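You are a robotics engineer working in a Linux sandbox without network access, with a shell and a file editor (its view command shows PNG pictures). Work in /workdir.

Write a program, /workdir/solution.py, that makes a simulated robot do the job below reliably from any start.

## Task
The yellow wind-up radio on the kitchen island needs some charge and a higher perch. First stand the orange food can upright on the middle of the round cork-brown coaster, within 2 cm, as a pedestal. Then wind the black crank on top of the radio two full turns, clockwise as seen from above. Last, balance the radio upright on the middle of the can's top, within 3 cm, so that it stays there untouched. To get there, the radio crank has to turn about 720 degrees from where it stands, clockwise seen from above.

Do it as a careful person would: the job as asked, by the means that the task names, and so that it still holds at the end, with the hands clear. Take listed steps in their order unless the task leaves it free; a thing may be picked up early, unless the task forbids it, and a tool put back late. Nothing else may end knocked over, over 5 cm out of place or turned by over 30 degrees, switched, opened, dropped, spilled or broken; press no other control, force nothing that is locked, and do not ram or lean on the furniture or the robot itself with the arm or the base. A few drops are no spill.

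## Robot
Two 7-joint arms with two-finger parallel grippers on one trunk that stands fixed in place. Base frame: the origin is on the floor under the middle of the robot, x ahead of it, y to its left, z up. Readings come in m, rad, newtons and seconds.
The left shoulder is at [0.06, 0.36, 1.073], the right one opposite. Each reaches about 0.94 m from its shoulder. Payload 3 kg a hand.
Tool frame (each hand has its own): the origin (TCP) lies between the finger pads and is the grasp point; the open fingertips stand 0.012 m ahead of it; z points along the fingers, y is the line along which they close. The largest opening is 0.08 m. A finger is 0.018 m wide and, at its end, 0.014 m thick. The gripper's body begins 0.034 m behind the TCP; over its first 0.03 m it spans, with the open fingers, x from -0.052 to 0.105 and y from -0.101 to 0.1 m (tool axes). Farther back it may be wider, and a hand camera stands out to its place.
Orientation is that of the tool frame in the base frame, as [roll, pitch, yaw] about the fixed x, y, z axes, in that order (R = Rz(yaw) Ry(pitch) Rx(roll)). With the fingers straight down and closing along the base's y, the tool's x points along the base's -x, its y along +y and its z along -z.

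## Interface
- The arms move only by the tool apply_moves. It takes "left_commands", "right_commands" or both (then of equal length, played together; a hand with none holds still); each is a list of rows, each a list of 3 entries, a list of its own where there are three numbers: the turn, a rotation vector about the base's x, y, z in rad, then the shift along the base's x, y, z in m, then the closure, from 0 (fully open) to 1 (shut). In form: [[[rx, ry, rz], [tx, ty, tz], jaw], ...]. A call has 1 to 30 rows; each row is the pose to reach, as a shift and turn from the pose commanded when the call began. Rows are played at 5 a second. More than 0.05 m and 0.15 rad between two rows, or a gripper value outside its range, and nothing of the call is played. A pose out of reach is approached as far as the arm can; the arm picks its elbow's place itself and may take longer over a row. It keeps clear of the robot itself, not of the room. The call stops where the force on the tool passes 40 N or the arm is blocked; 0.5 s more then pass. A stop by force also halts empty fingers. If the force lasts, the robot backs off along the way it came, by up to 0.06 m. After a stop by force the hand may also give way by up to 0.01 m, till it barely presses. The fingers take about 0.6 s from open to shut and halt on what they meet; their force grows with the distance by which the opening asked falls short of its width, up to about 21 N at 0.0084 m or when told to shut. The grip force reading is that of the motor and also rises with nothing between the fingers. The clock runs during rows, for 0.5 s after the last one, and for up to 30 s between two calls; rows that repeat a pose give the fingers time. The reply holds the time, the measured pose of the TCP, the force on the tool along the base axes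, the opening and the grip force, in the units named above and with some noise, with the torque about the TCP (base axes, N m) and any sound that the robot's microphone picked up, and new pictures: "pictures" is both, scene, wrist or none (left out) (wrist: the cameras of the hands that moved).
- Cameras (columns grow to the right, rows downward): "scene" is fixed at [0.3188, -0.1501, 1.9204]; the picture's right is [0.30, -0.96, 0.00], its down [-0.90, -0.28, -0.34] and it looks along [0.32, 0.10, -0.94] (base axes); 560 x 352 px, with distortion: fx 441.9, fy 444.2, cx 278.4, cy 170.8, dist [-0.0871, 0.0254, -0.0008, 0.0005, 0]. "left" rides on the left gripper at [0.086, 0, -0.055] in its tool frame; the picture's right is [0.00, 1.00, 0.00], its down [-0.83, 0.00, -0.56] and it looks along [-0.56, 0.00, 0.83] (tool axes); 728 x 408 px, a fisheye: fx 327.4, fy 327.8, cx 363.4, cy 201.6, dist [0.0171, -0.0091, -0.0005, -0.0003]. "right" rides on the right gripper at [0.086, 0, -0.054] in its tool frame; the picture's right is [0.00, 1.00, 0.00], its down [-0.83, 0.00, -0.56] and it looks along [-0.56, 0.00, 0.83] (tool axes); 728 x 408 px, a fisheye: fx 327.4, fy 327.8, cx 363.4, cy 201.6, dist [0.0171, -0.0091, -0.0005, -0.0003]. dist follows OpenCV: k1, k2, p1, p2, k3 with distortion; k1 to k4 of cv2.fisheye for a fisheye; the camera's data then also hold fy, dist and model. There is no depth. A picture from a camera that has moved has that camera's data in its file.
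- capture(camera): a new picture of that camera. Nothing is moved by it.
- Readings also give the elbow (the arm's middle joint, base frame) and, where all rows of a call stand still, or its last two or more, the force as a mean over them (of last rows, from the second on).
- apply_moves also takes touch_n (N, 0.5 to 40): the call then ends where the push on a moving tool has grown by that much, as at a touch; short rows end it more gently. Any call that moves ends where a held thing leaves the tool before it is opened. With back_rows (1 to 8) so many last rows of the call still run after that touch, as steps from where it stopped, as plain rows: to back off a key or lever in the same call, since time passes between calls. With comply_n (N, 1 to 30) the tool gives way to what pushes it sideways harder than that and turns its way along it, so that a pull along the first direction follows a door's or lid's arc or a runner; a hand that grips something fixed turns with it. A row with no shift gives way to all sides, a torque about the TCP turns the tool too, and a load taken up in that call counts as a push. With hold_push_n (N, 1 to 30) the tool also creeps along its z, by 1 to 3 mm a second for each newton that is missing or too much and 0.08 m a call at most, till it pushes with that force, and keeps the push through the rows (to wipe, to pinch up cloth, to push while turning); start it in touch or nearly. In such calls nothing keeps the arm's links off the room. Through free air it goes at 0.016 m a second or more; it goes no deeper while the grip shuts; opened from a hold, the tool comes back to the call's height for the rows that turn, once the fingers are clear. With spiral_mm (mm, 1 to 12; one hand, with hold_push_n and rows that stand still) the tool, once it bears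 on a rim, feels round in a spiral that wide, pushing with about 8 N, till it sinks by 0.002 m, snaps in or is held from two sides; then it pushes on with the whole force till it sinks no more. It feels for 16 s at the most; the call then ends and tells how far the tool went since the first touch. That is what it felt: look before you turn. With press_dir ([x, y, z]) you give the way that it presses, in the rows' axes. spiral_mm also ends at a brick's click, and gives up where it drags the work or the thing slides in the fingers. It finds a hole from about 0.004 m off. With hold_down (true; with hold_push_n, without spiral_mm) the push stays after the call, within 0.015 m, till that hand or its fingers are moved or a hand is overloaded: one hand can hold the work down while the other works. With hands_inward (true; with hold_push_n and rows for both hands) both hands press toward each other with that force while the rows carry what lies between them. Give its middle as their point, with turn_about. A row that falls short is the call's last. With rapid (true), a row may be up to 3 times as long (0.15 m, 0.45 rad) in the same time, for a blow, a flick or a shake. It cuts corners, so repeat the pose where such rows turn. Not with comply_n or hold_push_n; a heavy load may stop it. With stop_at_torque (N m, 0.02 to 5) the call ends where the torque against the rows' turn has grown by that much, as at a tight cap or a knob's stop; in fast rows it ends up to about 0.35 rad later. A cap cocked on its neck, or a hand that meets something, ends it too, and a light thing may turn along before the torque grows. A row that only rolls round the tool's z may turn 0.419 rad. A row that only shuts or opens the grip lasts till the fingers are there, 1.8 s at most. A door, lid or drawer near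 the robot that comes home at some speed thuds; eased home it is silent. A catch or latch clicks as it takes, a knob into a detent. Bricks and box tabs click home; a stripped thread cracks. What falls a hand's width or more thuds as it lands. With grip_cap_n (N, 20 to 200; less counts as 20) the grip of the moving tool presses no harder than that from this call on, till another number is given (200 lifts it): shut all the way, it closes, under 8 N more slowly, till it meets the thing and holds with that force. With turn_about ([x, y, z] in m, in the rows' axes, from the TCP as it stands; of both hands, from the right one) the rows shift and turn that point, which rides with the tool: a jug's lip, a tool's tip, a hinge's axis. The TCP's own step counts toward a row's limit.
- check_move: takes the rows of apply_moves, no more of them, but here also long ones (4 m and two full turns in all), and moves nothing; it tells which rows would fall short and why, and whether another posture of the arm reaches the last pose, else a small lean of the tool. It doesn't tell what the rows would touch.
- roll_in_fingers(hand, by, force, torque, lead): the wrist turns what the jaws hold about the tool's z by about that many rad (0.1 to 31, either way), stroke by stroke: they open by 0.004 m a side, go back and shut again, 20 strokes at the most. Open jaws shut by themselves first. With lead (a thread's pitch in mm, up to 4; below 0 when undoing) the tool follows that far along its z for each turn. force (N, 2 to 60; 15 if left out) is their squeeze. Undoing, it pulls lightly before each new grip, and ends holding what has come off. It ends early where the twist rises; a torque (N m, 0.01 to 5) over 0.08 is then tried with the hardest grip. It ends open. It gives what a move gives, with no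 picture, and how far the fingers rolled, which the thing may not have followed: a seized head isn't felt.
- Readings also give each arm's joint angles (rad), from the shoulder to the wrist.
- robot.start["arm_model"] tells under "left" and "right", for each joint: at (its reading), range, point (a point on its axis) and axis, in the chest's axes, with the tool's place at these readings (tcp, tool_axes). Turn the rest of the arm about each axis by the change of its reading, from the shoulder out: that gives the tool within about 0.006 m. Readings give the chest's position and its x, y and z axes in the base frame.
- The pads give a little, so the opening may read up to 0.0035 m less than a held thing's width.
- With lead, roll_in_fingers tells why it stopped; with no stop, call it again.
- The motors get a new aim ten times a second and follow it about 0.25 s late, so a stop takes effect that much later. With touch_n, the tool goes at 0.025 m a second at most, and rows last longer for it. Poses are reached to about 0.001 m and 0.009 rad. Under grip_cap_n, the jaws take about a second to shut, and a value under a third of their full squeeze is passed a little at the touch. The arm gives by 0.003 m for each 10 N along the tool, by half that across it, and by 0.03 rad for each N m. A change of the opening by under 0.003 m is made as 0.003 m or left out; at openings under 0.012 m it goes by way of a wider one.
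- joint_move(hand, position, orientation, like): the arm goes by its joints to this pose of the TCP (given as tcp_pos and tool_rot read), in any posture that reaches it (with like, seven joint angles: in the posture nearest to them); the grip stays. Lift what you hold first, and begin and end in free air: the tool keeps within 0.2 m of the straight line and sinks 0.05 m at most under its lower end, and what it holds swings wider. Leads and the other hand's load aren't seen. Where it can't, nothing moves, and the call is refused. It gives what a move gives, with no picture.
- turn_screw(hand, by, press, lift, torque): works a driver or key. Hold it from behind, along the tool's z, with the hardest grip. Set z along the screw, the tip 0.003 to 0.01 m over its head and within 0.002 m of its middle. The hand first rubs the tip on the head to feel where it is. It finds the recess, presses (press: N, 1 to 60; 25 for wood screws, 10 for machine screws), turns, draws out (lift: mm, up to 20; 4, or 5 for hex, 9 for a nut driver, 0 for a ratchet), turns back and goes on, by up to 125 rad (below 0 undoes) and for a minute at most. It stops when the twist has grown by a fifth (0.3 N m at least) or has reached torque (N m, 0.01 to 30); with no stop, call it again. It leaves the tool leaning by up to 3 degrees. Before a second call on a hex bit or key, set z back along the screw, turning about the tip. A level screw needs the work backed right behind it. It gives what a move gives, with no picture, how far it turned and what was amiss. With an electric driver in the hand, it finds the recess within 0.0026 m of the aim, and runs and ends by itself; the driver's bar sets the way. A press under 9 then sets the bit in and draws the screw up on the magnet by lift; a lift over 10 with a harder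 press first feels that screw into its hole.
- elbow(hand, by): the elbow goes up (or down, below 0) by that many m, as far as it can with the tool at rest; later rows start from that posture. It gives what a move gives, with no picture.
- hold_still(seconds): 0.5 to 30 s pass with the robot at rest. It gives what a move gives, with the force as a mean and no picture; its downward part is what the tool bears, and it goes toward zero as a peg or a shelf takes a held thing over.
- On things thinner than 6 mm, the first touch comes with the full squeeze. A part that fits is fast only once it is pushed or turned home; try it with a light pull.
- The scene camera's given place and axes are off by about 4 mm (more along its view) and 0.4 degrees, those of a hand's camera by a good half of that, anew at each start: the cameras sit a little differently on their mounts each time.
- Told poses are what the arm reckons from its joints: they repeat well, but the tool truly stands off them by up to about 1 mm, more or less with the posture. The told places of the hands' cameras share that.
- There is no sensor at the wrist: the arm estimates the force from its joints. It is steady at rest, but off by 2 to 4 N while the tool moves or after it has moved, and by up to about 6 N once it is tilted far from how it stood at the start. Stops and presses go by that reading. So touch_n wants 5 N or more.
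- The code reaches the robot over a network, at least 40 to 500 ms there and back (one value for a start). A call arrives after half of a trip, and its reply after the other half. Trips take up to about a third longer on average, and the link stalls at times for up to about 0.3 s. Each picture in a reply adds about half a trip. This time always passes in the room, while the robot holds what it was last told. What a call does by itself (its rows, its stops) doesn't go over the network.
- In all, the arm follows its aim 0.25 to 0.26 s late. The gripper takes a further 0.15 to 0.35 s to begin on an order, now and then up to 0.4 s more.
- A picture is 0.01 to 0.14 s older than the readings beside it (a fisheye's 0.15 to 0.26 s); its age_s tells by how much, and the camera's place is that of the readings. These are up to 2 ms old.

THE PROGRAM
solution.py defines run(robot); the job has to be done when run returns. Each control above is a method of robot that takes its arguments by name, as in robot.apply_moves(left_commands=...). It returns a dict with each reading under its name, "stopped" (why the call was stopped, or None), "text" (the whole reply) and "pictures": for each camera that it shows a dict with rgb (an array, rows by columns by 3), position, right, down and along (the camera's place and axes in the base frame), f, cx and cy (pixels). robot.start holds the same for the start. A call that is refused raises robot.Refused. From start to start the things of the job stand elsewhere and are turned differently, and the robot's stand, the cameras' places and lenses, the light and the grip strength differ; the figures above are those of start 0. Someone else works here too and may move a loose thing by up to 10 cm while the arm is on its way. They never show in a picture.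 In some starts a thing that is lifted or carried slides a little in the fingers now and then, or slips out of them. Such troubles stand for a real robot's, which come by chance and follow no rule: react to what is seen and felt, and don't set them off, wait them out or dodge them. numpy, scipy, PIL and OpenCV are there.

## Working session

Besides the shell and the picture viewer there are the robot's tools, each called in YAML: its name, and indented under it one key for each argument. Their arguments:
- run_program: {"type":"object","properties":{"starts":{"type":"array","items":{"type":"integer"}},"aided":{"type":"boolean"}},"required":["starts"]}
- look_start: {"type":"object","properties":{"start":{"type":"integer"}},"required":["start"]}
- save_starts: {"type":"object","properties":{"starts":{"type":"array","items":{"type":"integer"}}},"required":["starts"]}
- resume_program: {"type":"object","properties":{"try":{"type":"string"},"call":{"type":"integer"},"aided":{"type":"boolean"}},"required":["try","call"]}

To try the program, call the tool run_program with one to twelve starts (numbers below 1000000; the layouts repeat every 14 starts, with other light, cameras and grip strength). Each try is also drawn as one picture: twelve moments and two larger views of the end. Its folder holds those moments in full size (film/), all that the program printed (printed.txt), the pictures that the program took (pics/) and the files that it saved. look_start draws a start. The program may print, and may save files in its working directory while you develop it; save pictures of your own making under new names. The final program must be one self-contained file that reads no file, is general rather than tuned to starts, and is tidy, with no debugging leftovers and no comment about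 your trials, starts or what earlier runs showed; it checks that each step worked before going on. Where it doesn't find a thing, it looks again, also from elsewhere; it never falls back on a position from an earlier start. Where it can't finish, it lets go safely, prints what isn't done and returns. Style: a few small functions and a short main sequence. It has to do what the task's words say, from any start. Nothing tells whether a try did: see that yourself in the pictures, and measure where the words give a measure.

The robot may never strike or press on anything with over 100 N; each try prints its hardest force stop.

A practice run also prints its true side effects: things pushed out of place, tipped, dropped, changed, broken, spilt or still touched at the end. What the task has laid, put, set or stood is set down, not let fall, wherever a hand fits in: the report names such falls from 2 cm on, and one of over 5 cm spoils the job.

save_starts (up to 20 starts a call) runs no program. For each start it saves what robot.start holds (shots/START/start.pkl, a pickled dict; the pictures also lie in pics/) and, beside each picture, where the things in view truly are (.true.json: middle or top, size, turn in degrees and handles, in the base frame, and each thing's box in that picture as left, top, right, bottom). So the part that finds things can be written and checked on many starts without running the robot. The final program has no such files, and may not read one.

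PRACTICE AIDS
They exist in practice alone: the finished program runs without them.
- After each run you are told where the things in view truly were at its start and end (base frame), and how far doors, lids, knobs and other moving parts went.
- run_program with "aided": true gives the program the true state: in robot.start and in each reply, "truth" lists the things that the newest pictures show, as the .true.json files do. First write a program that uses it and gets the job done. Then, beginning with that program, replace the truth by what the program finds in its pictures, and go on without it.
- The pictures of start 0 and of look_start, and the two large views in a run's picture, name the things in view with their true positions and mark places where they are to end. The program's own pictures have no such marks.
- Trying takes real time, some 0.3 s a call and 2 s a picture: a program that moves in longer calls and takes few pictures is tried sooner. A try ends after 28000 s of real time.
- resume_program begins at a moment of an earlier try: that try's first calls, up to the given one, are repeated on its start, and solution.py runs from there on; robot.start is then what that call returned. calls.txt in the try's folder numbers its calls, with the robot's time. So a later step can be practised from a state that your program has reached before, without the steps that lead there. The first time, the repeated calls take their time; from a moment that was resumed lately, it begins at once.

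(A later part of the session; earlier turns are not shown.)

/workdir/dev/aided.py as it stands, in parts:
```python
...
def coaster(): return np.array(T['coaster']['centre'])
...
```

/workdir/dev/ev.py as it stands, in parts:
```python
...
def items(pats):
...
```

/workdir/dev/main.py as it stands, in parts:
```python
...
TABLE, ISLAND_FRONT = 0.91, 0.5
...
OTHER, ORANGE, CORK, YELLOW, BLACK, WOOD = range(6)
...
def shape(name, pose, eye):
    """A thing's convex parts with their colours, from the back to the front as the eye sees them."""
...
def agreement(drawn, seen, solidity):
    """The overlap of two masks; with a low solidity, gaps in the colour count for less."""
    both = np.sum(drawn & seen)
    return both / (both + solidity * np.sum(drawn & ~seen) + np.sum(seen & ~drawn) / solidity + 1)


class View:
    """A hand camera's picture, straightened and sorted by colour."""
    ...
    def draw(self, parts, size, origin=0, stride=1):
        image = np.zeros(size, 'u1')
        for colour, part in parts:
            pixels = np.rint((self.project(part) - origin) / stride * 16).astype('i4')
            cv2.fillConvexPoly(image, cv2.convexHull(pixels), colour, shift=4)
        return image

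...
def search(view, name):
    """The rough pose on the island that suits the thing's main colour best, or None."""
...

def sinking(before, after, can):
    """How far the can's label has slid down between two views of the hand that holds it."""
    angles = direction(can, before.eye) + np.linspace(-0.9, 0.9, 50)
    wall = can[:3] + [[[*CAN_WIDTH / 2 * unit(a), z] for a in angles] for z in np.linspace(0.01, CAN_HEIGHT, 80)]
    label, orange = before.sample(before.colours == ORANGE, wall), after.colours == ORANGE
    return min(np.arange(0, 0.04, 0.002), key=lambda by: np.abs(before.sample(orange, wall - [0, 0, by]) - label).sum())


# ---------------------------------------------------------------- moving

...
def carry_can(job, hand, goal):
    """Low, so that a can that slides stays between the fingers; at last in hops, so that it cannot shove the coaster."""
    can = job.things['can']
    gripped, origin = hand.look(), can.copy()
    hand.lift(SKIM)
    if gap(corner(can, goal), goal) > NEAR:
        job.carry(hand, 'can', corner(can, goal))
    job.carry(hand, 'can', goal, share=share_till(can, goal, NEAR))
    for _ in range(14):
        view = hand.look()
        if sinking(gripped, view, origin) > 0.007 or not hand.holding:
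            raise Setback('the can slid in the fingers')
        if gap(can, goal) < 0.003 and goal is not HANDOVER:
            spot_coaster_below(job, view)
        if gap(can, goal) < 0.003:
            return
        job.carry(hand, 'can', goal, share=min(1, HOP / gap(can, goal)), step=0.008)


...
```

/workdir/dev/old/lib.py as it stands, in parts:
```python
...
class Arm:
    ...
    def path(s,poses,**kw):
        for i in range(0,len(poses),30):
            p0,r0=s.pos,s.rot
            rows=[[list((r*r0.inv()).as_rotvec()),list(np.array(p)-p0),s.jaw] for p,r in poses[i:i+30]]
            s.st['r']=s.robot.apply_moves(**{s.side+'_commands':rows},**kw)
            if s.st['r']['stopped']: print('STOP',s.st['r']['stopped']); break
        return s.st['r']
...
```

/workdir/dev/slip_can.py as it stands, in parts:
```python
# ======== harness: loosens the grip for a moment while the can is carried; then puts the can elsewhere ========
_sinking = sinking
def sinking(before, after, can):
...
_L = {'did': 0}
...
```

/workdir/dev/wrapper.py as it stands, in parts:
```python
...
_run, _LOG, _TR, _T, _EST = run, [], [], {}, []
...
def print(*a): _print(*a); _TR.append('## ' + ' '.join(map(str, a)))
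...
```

```bash
cd /workdir && cat > dev/holdtest.py <<'E'
import sys,glob,pickle,json,cv2,numpy as np
sys.path.insert(0,'dev'); from main import *
import main
def iou(a,b,can):
    m=a.draw(shape('can',can,a.eye),a.clear.shape)>0
    return agreement((a.colours==ORANGE)&m,(b.colours==ORANGE)&m,1)
rows=[]
for f in sorted(glob.glob('runs/0[123]*/log.pkl')):
    if int(f.split('/')[1][:3])<15: continue
    L=pickle.load(open(f,'rb')); base=None
    for i,(tag,r) in enumerate(L):
        side=[c for c in r['pictures'] if c!='scene'][0]
        T={t['name']:t for t in r.get('truth',[])}
        tcp=np.array(r[side+'_tcp_pos'])
        if 'stand_can' not in tag or 'peaches can' not in T: continue
        c=T['peaches can']; foot=np.array([*c['centre'][:2],c['foot_top_z'][0],0,0,0])
        if 'lift' in tag: base=(side,foot[2]-tcp[2],View(r['pictures'][side]),foot); continue
        if base and side==base[0] and 'centre' in tag and r[side+'_grip_width']<0.078:
            v=View(r['pictures'][side])
            rows.append((iou(base[2],v,base[3]),1e3*sinking(base[2],v,base[3]),1e3*(base[1]-foot[2]+tcp[2]),f.split('/')[1],i))
print(len(rows), 'sink>2:',[r for r in rows if r[1]>2])
for r in sorted(rows)[:14]: print('iou %.2f sink %.0f true %.0f %s %d'%r)
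def load(d):
    j=json.load(open(d[:-3]+'json')); j['rgb']=cv2.imread(d)[:,:,::-1]; return View(j),j
out=[]
for run in sorted(glob.glob('runs/0[23][0236]_start*')):
    if glob.glob(run+'/log.pkl'): continue
    fs=[f for f in sorted(glob.glob(run+'/pics/*.png')) if '/000_' not in f]
    zs=[json.load(open(f[:-3]+'json'))['position'][2] for f in fs]
    k=next(i for i,z in enumerate(zs) if z<1.1)
    if zs[k+1]>1.12 or zs[k+2]>1.13: continue
    (a,j),(b,_)=load(fs[k+1]),load(fs[k+2]); ax=np.array([j['right'],j['down'],j['along']])
    xt=-0.83*ax[1]-0.56*ax[2]; zt=-0.56*ax[1]+0.83*ax[2]; c=a.eye-0.086*xt+0.055*zt
    can=np.r_[c[:2],c[2]+0.027-0.024*(1-zt[2]**2)-0.11,0,0,0]
    out.append('%s %.2f/%.0f'%(run[14:],iou(a,b,can),1e3*sinking(a,b,can)))
print(*out,sep='; ')
E
python dev/holdtest.py
```

```text
137 sink>2: [(np.float64(0.40309532184312347), np.float64(26.000000000000004), np.float64(13.900000000000023), '027_start302', 5), (np.float64(0.05912866706389541), np.float64(38.0), np.float64(24.799999999999933), '027_start302', 15), (np.float64(0.35581763773983455), np.float64(24.0), np.float64(22.10000000000001), '027_start302', 22), (np.float64(0.3554076890578792), np.float64(24.0), np.float64(22.699999999999942), '027_start302', 23), (np.float64(0.3867322762894113), np.float64(20.0), np.float64(18.100000000000005), '027_start302', 30), (np.float64(0.3861855294332058), np.float64(20.0), np.float64(17.900000000000027), '027_start302', 31), (np.float64(0.2907927332782824), np.float64(26.000000000000004), np.float64(23.700000000000053), '027_start302', 38), (np.float64(0.29069287306961766), np.float64(26.000000000000004), np.float64(23.700000000000053), '027_start302', 39), (np.float64(0.5679344502873914), np.float64(4.0), np.float64(13.100000000000112), '027_start303',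 4), (np.float64(0.5671818293031032), np.float64(4.0), np.float64(13.2000000000001), '027_start303', 5), (np.float64(0.07772188120182766), np.float64(38.0), np.float64(23.20000000000011), '027_start303', 12), (np.float64(0.07817258883248732), np.float64(38.0), np.float64(23.100000000000122), '027_start303', 13), (np.float64(0.07330195023537324), np.float64(34.0), np.float64(27.100000000000122), '027_start303', 44), (np.float64(0.5195666029318037), np.float64(6.0), np.float64(14.799999999999924), '027_start304', 4), (np.float64(0.628518582740882), np.float64(4.0), np.float64(12.699999999999934), '027_start304', 11), (np.float64(0.6242336610757664), np.float64(4.0), np.float64(12.1), '027_start304', 12), (np.float64(0.47980416156670747), np.float64(14.0), np.float64(22.999999999999908), '027_start304', 19), (np.float64(0.48018535681186286), np.float64(14.0), np.float64(23.19999999999989), '027_start304', 20), (np.float64(0.32814741876494585), np.float64(26.000000000000004), np.float64(26.19999999999978), '027_start304', 39), (np.float64(0.3283535899167229), np.float64(26.000000000000004), np.float64(25.19999999999989), '027_start304', 40), (np.float64(0.31955585411151066), np.float64(26.000000000000004), np.float64(23.20000000000011), '027_start308', 6), (np.float64(0.32049410000394646), np.float64(26.000000000000004), np.float64(23.400000000000087), '027_start308', 7), (np.float64(0.1853372175141243), np.float64(34.0), np.float64(22.500000000000185), '027_start308', 14), (np.float64(0.10424088624274072), np.float64(38.0), np.float64(26.59999999999996), '027_start308', 21), (np.float64(0.23969903260480116), np.float64(26.000000000000004), np.float64(16.800000000000146), '027_start308', 28), (np.float64(0.24164466914232025), np.float64(26.000000000000004), np.float64(17.100000000000115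), '027_start308', 29), (np.float64(0.16404335728227917), np.float64(34.0), np.float64(18.70000000000016), '027_start308', 36), (np.float64(0.16369752086707362), np.float64(34.0), np.float64(18.300000000000203), '027_start308', 37), (np.float64(0.35673925027563397), np.float64(30.0), np.float64(12.599999999999945), '028_start302', 5), (np.float64(0.38145923981444857), np.float64(24.0), np.float64(17.000000000000128), '028_start302', 12), (np.float64(0.38121606558555965), np.float64(24.0), np.float64(17.000000000000128), '028_start302', 13), (np.float64(0.3942240779401531), np.float64(24.0), np.float64(20.399999999999974), '028_start302', 20), (np.float64(0.3940775280116918), np.float64(24.0), np.float64(20.999999999999908), '028_start302', 21), (np.float64(0.19574308932032233), np.float64(38.0), np.float64(22.10000000000001), '028_start302', 28), (np.float64(0.23362628164888052), np.float64(16.0), np.float64(20.800000000000153), '028_start305', 7), (np.float64(0.21997891407485504), np.float64(18.000000000000004), np.float64(20.700000000000163), '028_start305', 8), (np.float64(0.22421958055475016), np.float64(34.0), np.float64(24.2), '028_start305', 15), (np.float64(0.19103630862329804), np.float64(20.0), np.float64(23.399999999999864), '028_start305', 23), (np.float64(0.19123039123039123), np.float64(20.0), np.float64(23.499999999999854), '028_start305', 24), (np.float64(0.2725278880695784), np.float64(18.000000000000004), np.float64(16.1), '028_start305', 31), (np.float64(0.27176220806794055), np.float64(18.000000000000004), np.float64(16.599999999999948), '028_start305', 32), (np.float64(0.3526949411039361), np.float64(12.0), np.float64(23.700000000000053), '028_start305', 40), (np.float64(0.3526892882631545), np.float64(12.0), np.float64(24.00000000000024), '028_start305',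 41), (np.float64(0.36016655100624567), np.float64(28.0), np.float64(16.299999999999983), '028_start308', 12), (np.float64(0.36042879728531213), np.float64(28.0), np.float64(16.299999999999983), '028_start308', 13), (np.float64(0.26969987095699954), np.float64(32.0), np.float64(20.10000000000001), '028_start308', 37), (np.float64(0.2696933128042944), np.float64(32.0), np.float64(20.59999999999995), '028_start308', 38), (np.float64(0.08234663146169396), np.float64(38.0), np.float64(22.199999999999996), '028_start308', 45)]
iou 0.06 sink 38 true 25 027_start302 15
iou 0.07 sink 34 true 27 027_start303 44
iou 0.08 sink 38 true 23 027_start303 12
iou 0.08 sink 38 true 23 027_start303 13
iou 0.08 sink 38 true 22 028_start308 45
iou 0.10 sink 38 true 27 027_start308 21
iou 0.16 sink 34 true 18 027_start308 37
iou 0.16 sink 34 true 19 027_start308 36
iou 0.19 sink 34 true 23 027_start308 14
iou 0.19 sink 20 true 23 028_start305 23
iou 0.19 sink 20 true 23 028_start305 24
iou 0.20 sink 38 true 22 028_start302 28
iou 0.22 sink 18 true 21 028_start305 8
iou 0.22 sink 34 true 24 028_start305 15Traceback (most recent call last):
  File "/workdir/dev/holdtest.py", line 30, in <module>
    k=next(i for i,z in enumerate(zs) if z<1.1)
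StopIteration
```

```bash
cd /workdir && python - <<'E'
s=open('dev/holdtest.py').read()
s=s.replace("print(len(rows), 'sink>2:',[r for r in rows if r[1]>2])\nfor r in sorted(rows)[:14]: print('iou %.2f sink %.0f true %.0f %s %d'%r)",
"print('held',sum(r[2]<4 for r in rows),[('%.2f'%r[0],r[3],r[4]) for r in sorted(rows) if r[2]<4][:6]);print('slid',sum(r[2]>=4 for r in rows),[('%.2f'%r[0],round(r[2])) for r in sorted(rows) if r[2]>=4][-6:])")
s=s.replace("k=next(i for i,z in enumerate(zs) if z<1.1)","k=next((i for i,z in enumerate(zs) if z<1.1),None)\n    if k is None or len(zs)<k+3: continue")
open('dev/holdtest.py','w').write(s)
E
python dev/holdtest.py
```

```text
held 85 [('0.63', '019_start313', 4), ('0.81', '026_start303', 61), ('0.81', '026_start303', 62), ('0.96', '031_start304', 4), ('0.98', '026_start304', 33), ('0.98', '026_start303', 51)]
slid 52 [('0.57', 13), ('0.57', 13), ('0.62', 12), ('0.63', 13), ('0.79', 12), ('0.79', 13)]
1400 0.00/0; 1401 0.99/0; 1402 1.00/0; 1403 0.99/0; 1404 0.99/0; 1406 0.99/0; 2002 0.99/0; 2003 0.99/0; 2004 0.99/0; 2005 1.00/0; 2006 1.00/0; 2007 0.99/0; 2008 0.99/0; 2010 1.00/0; 2011 0.94/0; 2012 0.98/0; 2013 0.99/0; 2014 0.99/0; 2015 0.99/0; 41230 1.00/0; 52341 0.31/12; 63452 0.99/0; 74563 0.99/0; 85674 1.00/0; 96785 1.00/0
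```

```bash
cd /workdir && python - <<'E'
import sys,pickle,cv2,numpy as np,re
sys.path.insert(0,'dev'); from main import *
tr=open('runs/040_start308/trace.txt').read()
import glob
cases=[('019_start313',3,4),('026_start303',60,61)]
for f in sorted(glob.glob('runs/040_*/trace.txt')):
    ref=None;done=False
    for l in open(f):
        m=re.search(r'pic(\d+)',l)
        if m:
            cur=int(m[1])
            if 'take/look' in l: ref=cur+1
        m=re.search(r'iou ([\d.]+)',l)
        if m and 0.8<float(m[1])<0.9 and not done: cases.append((f.split('/')[1],ref,cur)); done=True
print(cases); rows=[]
for run,a,b in cases[:4]:
    L=pickle.load(open(f'runs/{run}/log.pkl','rb')); ims=[];V=[]
    for i in (a,b):
        tag,r=L[i]; p=[v for k,v in r['pictures'].items() if k!='scene'][0]; V.append(View(p))
        ims.append(cv2.resize(p['rgb'][:,:,::-1],(473,265))); c=[t for t in r['truth'] if t['name']=='peaches can'][0]
        s=[k for k in r['pictures'] if k!='scene'][0]
        print(run,i,tag[-25:],np.round(1e3*(np.r_[c['centre']]-r[s+'_tcp_pos'])),c.get('tilt'))
    d=np.dstack([(V[0].colours==ORANGE),(V[1].colours==ORANGE),(V[1].colours==ORANGE)]).astype('u1')*255
    rows.append(np.hstack(ims+[cv2.resize(d[100:560,220:1040],(473,265))]))
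cv2.imwrite('dev/v.png',np.vstack(rows))
E
```

```text
[('019_start313', 3, 4), ('026_start303', 60, 61), ('040_start311', 81, 85)]
019_start313 3 stand_can/lift/look [  3.  -0. -31.] 0
019_start313 4 /centre_over_coaster/look [  3.  -1. -31.] 0
026_start303 60 _run/stand_can/lift/look [  2.  -8. -39.] 6
026_start303 61 /centre_over_coaster/look [  8.  -3. -38.] 6
040_start311 81 arry_can/look/apply_moves [  1.   8. -27.] 6
040_start311 85 arry_can/look/apply_moves [ -7.   4. -29.] 6
```

View /workdir/dev/v.png

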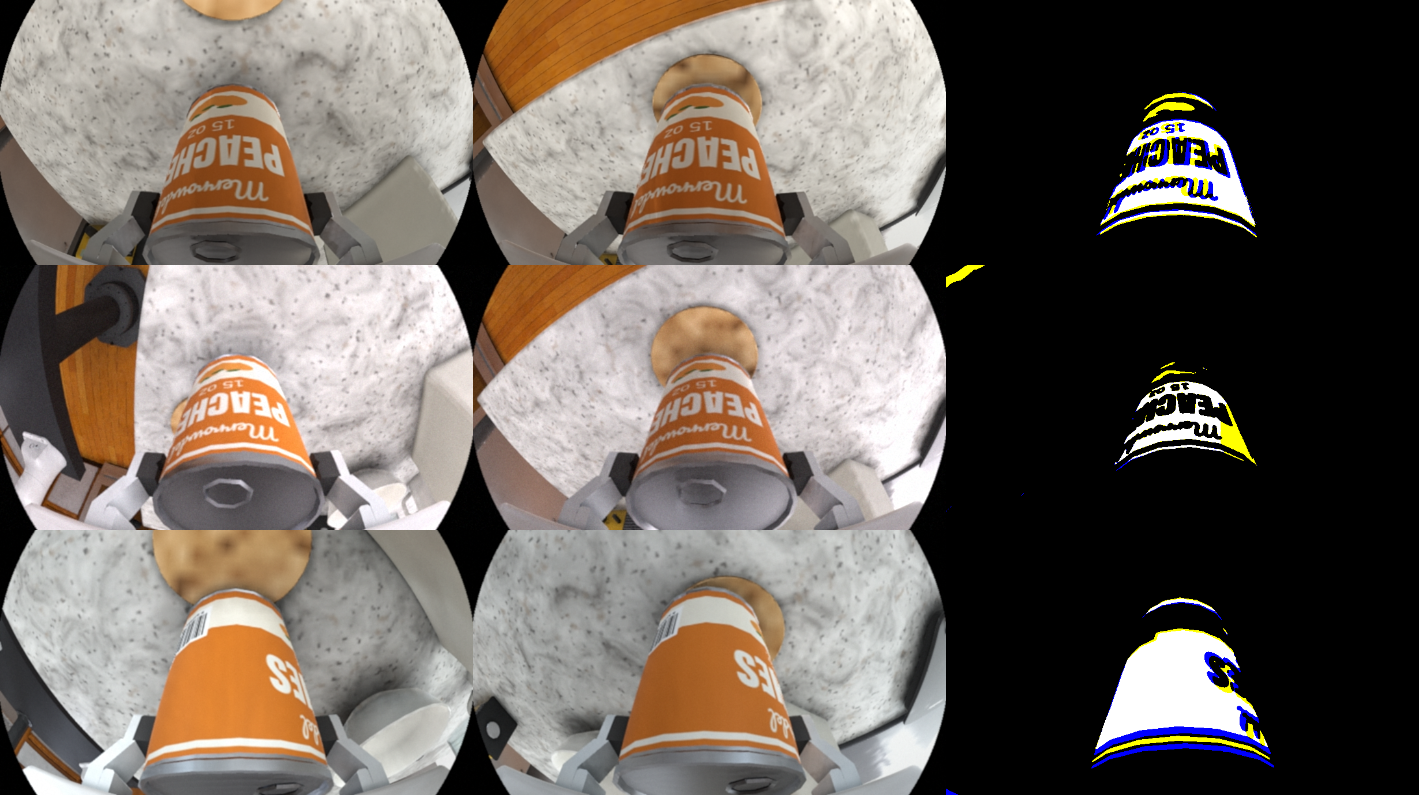

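```bash
cd /workdir && cat > dev/holdset.py <<'E'
import sys,glob,pickle,cv2,numpy as np
sys.path.insert(0,'dev'); from main import *
from scipy.spatial.transform import Rotation as R
out=[]
for f in sorted(glob.glob('runs/0*/log.pkl')):
    n=int(f.split('/')[1][:3])
    if n<15: continue
    L=pickle.load(open(f,'rb')); base=None; prev=''
    for i,(tag,r) in enumerate(L):
        side=[c for c in r['pictures'] if c!='scene'][0]
        T={t['name']:t for t in r.get('truth',[])}; p,prev=prev,tag
        if 'stand_can' not in tag or 'peaches can' not in T: continue
        c=T['peaches can']; foot=np.array([*c['centre'][:2],c['foot_top_z'][0],0,0,0])
        rel=np.r_[c['centre']]-r[side+'_tcp_pos']
        if (n<40 and 'lift' in tag) or (n>=40 and 'carry_can' in tag and 'take' in p):
            v=View(r['pictures'][side]); base=(side,rel[2],v.colours.astype('u1'),v.draw(shape('can',foot,v.eye),v.clear.shape)>0,v.clear); continue
        if base and side==base[0] and ('centre' in tag or (n>=40 and 'carry_can' in tag)) and r[side+'_grip_width']<0.078:
            out.append((1e3*(base[1]-rel[2]),f.split('/')[1],i,base[2],base[3],base[4],View(r['pictures'][side]).colours.astype('u1')))
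pickle.dump(out,open('/tmp/holdset.pkl','wb'))
E
python dev/holdset.py && cat > dev/holdvar.py <<'E'
import sys,pickle,cv2,numpy as np
sys.path.insert(0,'dev'); from main import *
D=pickle.load(open('/tmp/holdset.pkl','rb'))
def om(c,m): return np.isin(c,(ORANGE,WOOD))&m
def soft(k):
    def f(a,b,m):
        A,B=(cv2.blur(om(c,m).astype('f4'),(k,k)) for c in (a,b)); return np.minimum(A,B).sum()/np.maximum(A,B).sum()
    return f
def dil(k):
    def f(a,b,m):
        A,B=(cv2.dilate(om(c,m).astype('u1'),np.ones((k,k)))>0 for c in (a,b)); return agreement(A,B,1)
    return f
def hull(a,b,m):
    def h(c):
        im=np.zeros(m.shape,'u1'); cv2.fillConvexPoly(im,cv2.convexHull(cv2.findNonZero(om(c,m).astype('u1'))),1); return im>0
    return agreement(h(a),h(b),1)
for name,f in dict(raw=soft(1),soft15=soft(15),soft31=soft(31),soft61=soft(61),dil9=dil(9),dil21=dil(21),dil41=dil(41),hull=hull).items():
    v=sorted((f(d[3],d[6],d[4]),d[0],d[1],d[2]) for d in D)
    print(name,'held',sum(x[1]<4 for x in v),['%.2f'%x[0] for x in v if x[1]<4][:6],'slid',sum(x[1]>=4 for x in v),['%.2f/%.0f'%x[:2] for x in v if x[1]>=4][-6:], [x[2:] for x in v if x[1]>=4][-1])
E
python dev/holdvar.py
```

```text
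raw held 228 ['0.63', '0.89', '0.89', '0.89', '0.89', '0.89'] slid 73 ['0.61/12', '0.62/12', '0.62/12', '0.63/12', '0.79/12', '0.79/12'] ('028_start308', 4)
soft15 held 228 ['0.78', '0.91', '0.91', '0.91', '0.91', '0.91'] slid 73 ['0.62/12', '0.62/12', '0.64/12', '0.65/12', '0.79/12', '0.80/12'] ('028_start308', 4)
soft31 held 228 ['0.88', '0.92', '0.92', '0.92', '0.92', '0.92'] slid 73 ['0.64/13', '0.64/13', '0.68/12', '0.68/12', '0.80/12', '0.80/12'] ('028_start308', 4)
soft61 held 228 ['0.92', '0.94', '0.94', '0.94', '0.94', '0.94'] slid 73 ['0.69/13', '0.69/13', '0.73/12', '0.73/12', '0.80/12', '0.80/12'] ('028_start308', 4)
dil9 held 228 ['0.83', '0.92', '0.92', '0.92', '0.92', '0.92'] slid 73 ['0.74/12', '0.75/12', '0.75/13', '0.75/13', '0.82/12', '0.83/12'] ('028_start308', 4)
dil21 held 228 ['0.93', '0.94', '0.95', '0.95', '0.95', '0.95'] slid 73 ['0.76/12', '0.76/12', '0.80/13', '0.80/13', '0.82/12', '0.82/12'] ('028_start308', 4)
dil41 held 228 ['0.92', '0.94', '0.94', '0.95', '0.96', '0.96'] slid 73 ['0.78/12', '0.78/12', '0.81/13', '0.82/13', '0.82/12', '0.83/12'] ('028_start308', 4)
hull held 228 ['0.87', '0.89', '0.89', '0.93', '0.94', '0.94'] slid 73 ['0.71/12', '0.74/12', '0.74/12', '0.74/12', '0.75/13', '0.76/13'] ('027_start303', 4)
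```

```bash
cd /workdir && python - <<'E'
s=open('dev/main.py').read()
def rep(a,b):
    global s
    assert s.count(a)==1,(s.count(a),a); s=s.replace(a,b)
a=s.index("def sinking("); b=s.index("# ---------------------------------------------------------------- moving")
s=s[:a]+'''def sits_still(can, before, after):
    """Whether the can's label, blurred to hide its print, keeps its place in two views of the hand that holds it."""
    outline = before.draw(shape('can', can, before.eye), before.clear.shape) > 0
    labels = [cv2.blur(1.0 * (outline & np.isin(view.colours, (ORANGE, WOOD))), (61, 61)) for view in (before, after)]
    return np.minimum(*labels).sum() >= 0.86 * np.maximum(*labels).sum()


'''+s[b:]
rep("if sinking(gripped, view, origin) > 0.007 or not hand.holding:","if not (hand.holding and sits_still(origin, gripped, view)):")
rep('"""Low, so that a can that slides stays between the fingers; at last in hops, so that it cannot shove the coaster."""',
    '"""Low, so that a sliding can stays between the fingers; last in hops, so that it cannot shove the coaster far."""')
open('dev/main.py','w').write(s)
h=open('dev/slip_can.py').read()
a=h.index("_sinking = sinking"); b=h.index("_L = {")
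h=h[:a]+'''_sits = sits_still
def sits_still(can, before, after):
    s = _sits(can, before, after)
    m = before.draw(shape('can', can, before.eye), before.clear.shape) > 0
    l = [cv2.blur(1.0 * (m & np.isin(v.colours, (ORANGE, WOOD))), (61, 61)) for v in (before, after)]
    _TR.append(f"      SINK {s} iou {np.minimum(*l).sum()/np.maximum(*l).sum():.2f} foot {1e3*(_T['can'][2]-TABLE) if 'can' in _T else -99:.0f} loose {_L['did']}")
    return s
'''+h[b:]
open('dev/slip_can.py','w').write(h)
E
awk 'length>120{print FILENAME": "FNR": "length}' dev/main.py; sed -n '/^def spot_coaster_below/,/^def take_knob/p' dev/main.py; cat dev/main.py dev/wrapper.py dev/slip_can.py > solution.py && python -c "import solution"
```

```text
def spot_coaster_below(job, view):
    view.leave_out('can', raised(job.things['can'], SKIM))
    if job.spot(view, 'coaster') is None and job.spot(job.idle.look(), 'coaster') is None:
        raise Setback('the coaster is out of sight')


def carry_can(job, hand, goal):
    """Low, so that a sliding can stays between the fingers; last in hops, so that it cannot shove the coaster far."""
    can = job.things['can']
    gripped, origin = hand.look(), can.copy()
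    hand.lift(SKIM)
    if gap(corner(can, goal), goal) > NEAR:
        job.carry(hand, 'can', corner(can, goal))
    job.carry(hand, 'can', goal, share=share_till(can, goal, NEAR))
    for _ in range(14):
        view = hand.look()
        if not (hand.holding and sits_still(origin, gripped, view)):
            raise Setback('the can slid in the fingers')
        if gap(can, goal) < 0.003 and goal is not HANDOVER:
            spot_coaster_below(job, view)
        if gap(can, goal) < 0.003:
            return
        job.carry(hand, 'can', goal, share=min(1, HOP / gap(can, goal)), step=0.008)


def stand_can(job):
    can, (hand, goal) = job.things['can'], carry_plan(job)
    if not job.inspect(hand, 'can') or gap(can, job.things['coaster']) < CAN_SLACK / 2:
        return
    tilt = hand.tilt_for(PERCH + 0.04, can, goal)
    depth = 0.027 - 0.024 * np.sin(tilt) ** 2    # a tilted palm comes nearer to the rim
    job.take(hand, 'can', tool_pose(can, can[Z] + CAN_HEIGHT - depth, job.facing(hand, 'can'), tilt), CAN_WIDTH)
    carry_can(job, hand, goal)
    if not hand.set_down(hand.resting[Z]):
        raise Setback('the can did not come to rest')
    hand.release()
    job.inspect(hand, 'can')


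def take_knob(job, hand, heading, tilted):
```

run_program:
  starts: [302,303,304,305]
  aided: true

```text
start 302: the program ran to its end; ended at 526 s after 273 calls; force stops 0; side effects: none; picture: runs/041_start302/film.png
truly, at the start (base frame, m): peaches can middle [0.617, 0.14, 0.965], turned 117.0 degrees; coaster middle [0.708, 0.346, 0.913], turned 16.0 degrees; radio crank middle [0.804, -0.163, 1.021], turned to -0.0 degrees (shut 0.0, open 360.0); crank weather radio middle [0.804, -0.129, 0.958], turned -90.0 degrees; radio band dial middle [0.76, -0.171, 0.94], turned to 0.0 degrees (shut 0.0, open 120.0); radio switch middle [0.76, -0.123, 0.943], turned to -0.0 degrees (shut 0.0, open 30.0)
truly, at the end (base frame, m): peaches can middle [0.708, 0.348, 0.971], turned -76.0 degrees; coaster middle [0.709, 0.348, 0.913], turned 16.0 degrees; radio crank middle [0.804, -0.163, 1.021], turned to -0.0 degrees (shut 0.0, open 360.0); crank weather radio middle [0.804, -0.129, 0.958], turned -90.0 degrees; white paper bag middle [0.94, 0.29, 0.999]; kitchen scale tare button middle [0.803, 0.568, 0.941], slid to -0.0 (shut 0.0, open 0.002); cereal bowl middle [0.88, 0.1, 0.941], turned 180.0 degrees; island middle top drawer middle [0.736, 0.415, 0.744], slid to 0.0 (shut 0.0, open 0.39); kitchen scale middle [0.88, 0.62, 0.925], turned -90.0 degrees
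truly, parts that move: radio crank turns from 0 (shut) to 360 (open) degrees: -0 at the start, -0 to -0 on the way, -0 at the end; radio band dial turns from 0 (shut) to 120 (open) degrees: 0 at the start, 0 to 0 on the way, 0 at the end; radio switch turns from 0 (shut) to 30 (open) degrees: -0 at the start, -0 to -0 on the way, -0 at the end; island right drawer slides from 0 (shut) to 390 (open) mm: 0 at the start, 0 to 0 on the way, 0 at the end; island middle top drawer slides from 0 (shut) to 390 (open) mm: 0 at the start, 0 to 0 on the way, 0 at the end; kitchen scale tare button slides from 0 (shut) to 2 (open) mm: -0 at the start, -0 to -0 on the way, -0 at the end
  again: the can slid in the fingers
  again: the can is no longer between the fingers
round 0 (call 3): 4 steps, coaster moved 1 mm, can off 1 mm
  again: the can slid in the fingers
round 1 (call 3): 2 steps, coaster moved 0 mm, can off 11 mm
  again: the can slid in the fingers
round 2 (call 4): 2 steps, coaster moved 1 mm, can off 0 mm
  again: the can slid in the fingers
round 3 (call 2): 3 steps, coaster moved 0 mm, can off 2 mm
  again: the can slid in the fingers
round 4 (call 5): 2 steps, coaster moved 1 mm, can off 1 mm

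start 303: the program ran to its end; ended at 436 s after 290 calls; force stops 0; side effects: none; picture: runs/041_start303/film.png
truly, at the start (base frame, m): peaches can middle [0.706, -0.041, 0.965], turned -1.0 degrees; coaster middle [0.61, 0.099, 0.913], turned -81.0 degrees; radio crank middle [0.881, -0.153, 1.021], turned to -0.0 degrees (shut 0.0, open 360.0); crank weather radio middle [0.881, -0.119, 0.958], turned -90.0 degrees
truly, at the end (base frame, m): peaches can middle [0.602, 0.107, 0.971], turned -45.0 degrees; coaster middle [0.607, 0.102, 0.913], turned -83.0 degrees; radio crank middle [0.881, -0.153, 1.021], turned to -0.0 degrees (shut 0.0, open 360.0); crank weather radio middle [0.881, -0.119, 0.958], turned -90.0 degrees; cereal bowl middle [0.88, 0.1, 0.941], turned 180.0 degrees; radio switch middle [0.837, -0.113, 0.943], turned to -0.0 degrees (shut 0.0, open 30.0); island right drawer middle [0.736, 0.011, 0.744], slid to 0.0 (shut 0.0, open 0.39); radio band dial middle [0.837, -0.161, 0.94], turned to 0.0 degrees (shut 0.0, open 120.0); white paper bag middle [0.94, 0.29, 0.999]
truly, parts that move: radio crank turns from 0 (shut) to 360 (open) degrees: -0 at the start, -0 to -0 on the way, -0 at the end; radio switch turns from 0 (shut) to 30 (open) degrees: -0 at the start, -0 to -0 on the way, -0 at the end; radio band dial turns from 0 (shut) to 120 (open) degrees: 0 at the start, 0 to 0 on the way, 0 at the end; island right drawer slides from 0 (shut) to 390 (open) mm: 0 at the start, 0 to 0 on the way, 0 at the end
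  again: the can is no longer between the fingers
  again: the can slid in the fingers
round 0 (call 2): 4 steps, coaster moved 6 mm, can off 2 mm
  again: the can slid in the fingers
round 1 (call 3): 3 steps, coaster moved 0 mm, can off 2 mm
  again: the can slid in the fingers
round 2 (call 3): 2 steps, coaster moved 0 mm, can off 4 mm
  again: the can slid in the fingers
round 3 (call 3): 2 steps, coaster moved 1 mm, can off 5 mm
  again: the can slid in the fingers
round 4 (call 4): 2 steps, coaster moved 4 mm, can off 7 mm

start 304: the program ran to its end; ended at 467 s after 290 calls; force stops 1, the hardest at 40 N; side effects: none; picture: runs/041_start304/film.png
truly, at the start (base frame, m): peaches can middle [0.693, -0.05, 0.965], turned 41.0 degrees; coaster middle [0.656, 0.225, 0.913], turned 94.0 degrees; radio crank middle [0.797, -0.091, 1.021], turned to -0.0 degrees (shut 0.0, open 360.0); crank weather radio middle [0.797, -0.057, 0.958], turned -90.0 degrees
truly, at the end (base frame, m): peaches can middle [0.662, 0.243, 0.971], turned -137.0 degrees; coaster middle [0.656, 0.244, 0.913], turned 97.0 degrees; radio crank middle [0.799, -0.092, 1.021], turned to 0.0 degrees (shut 0.0, open 360.0); crank weather radio middle [0.799, -0.058, 0.958], turned -89.0 degrees; cereal bowl middle [0.88, 0.15, 0.941], turned 180.0 degrees; white paper bag middle [0.94, 0.34, 0.999]; radio switch middle [0.755, -0.053, 0.943], turned to 0.0 degrees (shut 0.0, open 30.0); radio band dial middle [0.755, -0.101, 0.94], turned to 0.0 degrees (shut 0.0, open 120.0); kitchen scale tare button middle [0.803, 0.618, 0.941], slid to -0.0 (shut 0.0, open 0.002); island middle top drawer middle [0.736, 0.465, 0.744], slid to 0.0 (shut 0.0, open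 0.39); island right drawer middle [0.736, 0.062, 0.744], slid to 0.0 (shut 0.0, open 0.39)
truly, parts that move: radio crank turns from 0 (shut) to 360 (open) degrees: -0 at the start, -0 to -0 on the way, 0 at the end; radio switch turns from 0 (shut) to 30 (open) degrees: -0 at the start, -0 to -0 on the way, 0 at the end; radio band dial turns from 0 (shut) to 120 (open) degrees: 0 at the start, 0 to 0 on the way, 0 at the end; island right drawer slides from 0 (shut) to 390 (open) mm: 0 at the start, 0 to 0 on the way, 0 at the end; island middle top drawer slides from 0 (shut) to 390 (open) mm: 0 at the start, 0 to 0 on the way, 0 at the end; kitchen scale tare button slides from 0 (shut) to 2 (open) mm: -0 at the start, -0 to -0 on the way, -0 at the end
  again: the can slid in the fingers
  again: the can slid in the fingers
  again: the left hand did not get through
round 0 (call 6): 4 steps, coaster moved 3 mm, can off 4 mm
  again: the can slid in the fingers
  again: the can is no longer between the fingers
round 1 (call 0): 4 steps, coaster moved 1 mm, can off 4 mm
  again: the can slid in the fingers
round 2 (call 0): 2 steps, coaster moved 0 mm, can off 2 mm
  again: the can slid in the fingers
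round 3 (call 4): 2 steps, coaster moved 18 mm, can off 5 mm
  again: the can slid in the fingers
round 4 (call 3): 2 steps, coaster moved 0 mm, can off 6 mm

start 305: the program ran to its end; ended at 461 s after 299 calls; force stops 0; side effects: none; picture: runs/041_start305/film.png
truly, at the start (base frame, m): peaches can middle [0.747, -0.044, 0.965], turned -36.0 degrees; coaster middle [0.65, 0.133, 0.913], turned -80.0 degrees; radio crank middle [0.861, -0.183, 1.021], turned to -0.0 degrees (shut 0.0, open 360.0); crank weather radio middle [0.861, -0.149, 0.958], turned -90.0 degrees; white paper bag middle [0.94, 0.29, 0.999]; cereal bowl middle [0.88, 0.1, 0.941], turned 180.0 degrees
truly, at the end (base frame, m): peaches can middle [0.65, 0.133, 0.971], turned 81.0 degrees; coaster middle [0.649, 0.135, 0.913], turned -80.0 degrees; radio crank middle [0.861, -0.183, 1.021], turned to -0.0 degrees (shut 0.0, open 360.0); crank weather radio middle [0.861, -0.149, 0.958], turned -90.0 degrees; cereal bowl middle [0.88, 0.1, 0.941], turned 180.0 degrees; white paper bag middle [0.94, 0.29, 0.999]; radio switch middle [0.817, -0.143, 0.943], turned to -0.0 degrees (shut 0.0, open 30.0); island right drawer middle [0.736, 0.012, 0.744], slid to 0.0 (shut 0.0, open 0.39); radio band dial middle [0.817, -0.191, 0.94], turned to 0.0 degrees (shut 0.0, open 120.0)
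truly, parts that move: radio crank turns from 0 (shut) to 360 (open) degrees: -0 at the start, -0 to -0 on the way, -0 at the end; radio switch turns from 0 (shut) to 30 (open) degrees: -0 at the start, -0 to -0 on the way, -0 at the end; radio band dial turns from 0 (shut) to 120 (open) degrees: 0 at the start, 0 to 0 on the way, 0 at the end; island right drawer slides from 0 (shut) to 390 (open) mm: 0 at the start, 0 to 0 on the way, 0 at the end
  again: the can slid in the fingers
  again: the fingers did not get around the can
round 0 (call 0): 4 steps, coaster moved 3 mm, can off 2 mm
  again: the can slid in the fingers
round 1 (call 3): 2 steps, coaster moved 1 mm, can off 1 mm
  again: the can slid in the fingers
round 2 (call 0): 2 steps, coaster moved 0 mm, can off 2 mm
  again: the can slid in the fingers
  again: the can slid in the fingers
round 3 (call 1): 4 steps, coaster moved 2 mm, can off 2 mm
  again: the can slid in the fingers
round 4 (call 0): 2 steps, coaster moved 1 mm, can off 2 mm
```

```bash
cd /workdir && cat runs/041_*/trace.txt | grep SINK | awk '{print $2, ($6<8?"down":"held"), $4}' | sort | uniq -c | awk '{printf "%s×%s/%s/%s  ",$1,$2,$3,$4}'; echo; for s in 302 303 304 305; do echo == $s; grep -B7 -A2 -E 'did not get|no longer' runs/041_start$s/trace.txt | grep -v 'fit coaster' | sed 's/ra\[.*\]//; s/stand_can/SC/; s/_run\///; s/\/apply_moves//' | cut -c1-165; done
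```

```text
1×False/down/0.02  1×False/down/0.15  1×False/down/0.18  1×False/down/0.23  1×False/down/0.24  3×False/down/0.25  1×False/down/0.29  1×False/down/0.31  2×False/down/0.36  1×False/down/0.38  3×False/down/0.40  1×False/down/0.41  1×False/down/0.42  1×False/down/0.43  1×False/down/0.44  1×False/down/0.68  1×False/down/0.69  4×True/held/0.98  54×True/held/0.99  77×True/held/1.00  
== 302
      fit can 0.51 [0.672 0.280 0.913 14 0 0] err[-3.9 -7.0 3.0 14.3 -7.0 0.0]
26 53.4 l SC/take/go [0.672 0.28  1.076] F[-1.4  0.   1.1] w0.0799
27 57.8 l SC/take [0.672 0.28  0.996] F[-2.3  0.3  0.6] w0.0799
28 58.9 l SC/take/look [0.672 0.28  0.996] F[-2.3  0.1  0.5] w0.0799 pic9 ca[0.629 0.243 0.910 0 0 0] co[0.708 0.346 0.910 0 0 0] 
      fit can 0.62 [0.628 0.243 0.913 14 0 0] err[-0.5 -0.0 3.0 14.3 0.0 0.0]
##   again: the can is no longer between the fingers
29 60.6 l let_go/release [0.672 0.28  0.996] F[-2.2  0.1  0.5] w0.0799
30 62.7 l let_go/release [0.672 0.28  1.076] F[-0.9  0.6 -0.4] w0.0799
== 303
      fit can 0.66 [0.704 -0.042 0.913 0 0 0] err[-2.1 -1.4 3.0 0.0 0.0 0.0]
6 12.8 r SC/take/go [ 0.704 -0.042  1.076] F[-1.2 -0.8  0. ] w0.08
7 16.8 r SC/take [ 0.704 -0.042  0.996] F[-0.9 -0.6 -0.4] w0.08
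8 17.5 r SC/take/look [ 0.704 -0.042  0.996] F[-0.8 -0.5 -0.2] w0.08 pic2 ca[0.773 -0.032 0.910 0 0 0] co[0.610 0.099 0.910 0 0 0] 
      fit can 0.62 [0.769 -0.055 0.913 0 0 0] err[-4.5 -22.9 3.0 0.0 0.0 0.0]
##   again: the can is no longer between the fingers
9 18.6 r let_go/release [ 0.704 -0.042  0.996] F[-0.8 -0.6 -0.3] w0.08
10 20.4 r let_go/release [ 0.704 -0.042  1.076] F[ 0.3  0.5 -1.7] w0.08
== 304
41 69.8 l SC/carry_can/look [0.653 0.117 0.996] F[-1.1  0.2 -1.4] w0.0734 pic11 ca[0.655 0.116 0.910 0 0 0] co[0.656 0.225 0.910 0 0 0] 
42 71.2 l SC/carry_can/lift/go [0.653 0.118 1.014] F[ 0.2  2.8 -5.6] w0.0734
43 72.1 l SC/carry_can/carry/go [0.653 0.118 1.014] F[ 0.1  2.7 -5.7] w0.0734
44 73.0 l SC/carry_can/look [0.653 0.118 1.014] F[ 0.1  2.8 -5.5] w0.0734 pic12 ca[0.655 0.117 0.928 0 0 0] co[0.656 0.225 0.910 0 0 0] 
      SINK True iou 1.00 foot 18 loose 0
## loosened at row 1 of 5
45 75.2 l SC/carry_can/carry/go [0.654 0.141 1.014] F[-1.   1.3 -2.4] w0.0731 STOP stopped in row 4 (left hand): the force on the tool passed its limit a
##   again: the left hand did not get through
46 76.3 l let_go [0.653 0.117 1.015] F[ 0.   1.6 -1.3] w0.0731
47 77.6 l let_go/set_down [0.653 0.116 1.014] F[-1.5  1.  -2.5] w0.0731 STOP stopped in row 3 (left hand): the force on the tool changed by as much
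--
      fit can 0.63 [0.653 0.115 0.913 6 0 0] err[-2.9 0.6 3.0 6.2 0.0 0.0]
103 166.2 l SC/take/go [0.654 0.114 1.076] F[ 0.4  1.7 -1.1] w0.0801
104 170.2 l SC/take [0.654 0.116 0.997] F[0.6 1.5 1.1] w0.0801
105 171.1 l SC/take/look [0.654 0.116 0.997] F[0.7 1.6 1. ] w0.0801 pic29 ca[0.603 0.121 0.910 0 0 0] co[0.656 0.225 0.910 0 0 0] 
      fit can 0.00 [0.654 0.115 0.913 6 0 0] err[50.8 -6.1 3.0 6.2 0.0 0.0]
##   again: the can is no longer between the fingers
106 172.4 l let_go/release [0.654 0.116 0.997] F[0.6 1.5 1.1] w0.0801
107 174.4 l let_go/release [0.654 0.115 1.076] F[ 1.5  2.4 -0.4] w0.0801
== 305
21 39.9 l SC/inspect/find/look [0.601 0.037 1.123] F[ 0.6 -1.6  0.3] w0.0801 pic5 ca[0.651 0.025 0.910 0 0 0] co[0.650 0.133 0.910 0 0 0] 
      fit can 0.65 [0.648 0.025 0.913 0 0 0] err[-2.7 -0.4 3.0 0.0 0.0 0.0]
      fit can 0.65 [0.649 0.025 0.913 8 0 0] err[-2.5 0.2 3.0 8.0 0.0 0.0]
22 41.3 l SC/take/go [0.649 0.025 1.077] F[ 0.1 -1.8 -0.2] w0.0801
23 44.2 l SC/take [0.649 0.025 1.032] F[-0.4 -0.1  1.9] w0.0801 STOP stopped in row 12 (left hand): the force on the tool changed by as muc
##   again: the fingers did not get around the can
24 45.2 l let_go/release [0.648 0.025 1.032] F[ 0.2 -0.7  1. ] w0.0801
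25 46.9 l let_go/release [0.648 0.026 1.113] F[ 0.6 -0.5  0. ] w0.0801
```

```bash
cd /workdir && cp dev/main.py solution.py && cp solution.py dev/final_tested2.py && python -c "import solution" && (python -m pyflakes solution.py 2>/dev/null; grep -n 'RAMP\|rise\|sinking\|truth\|open(' solution.py; wc -l solution.py)
```

```text
737 solution.py
```

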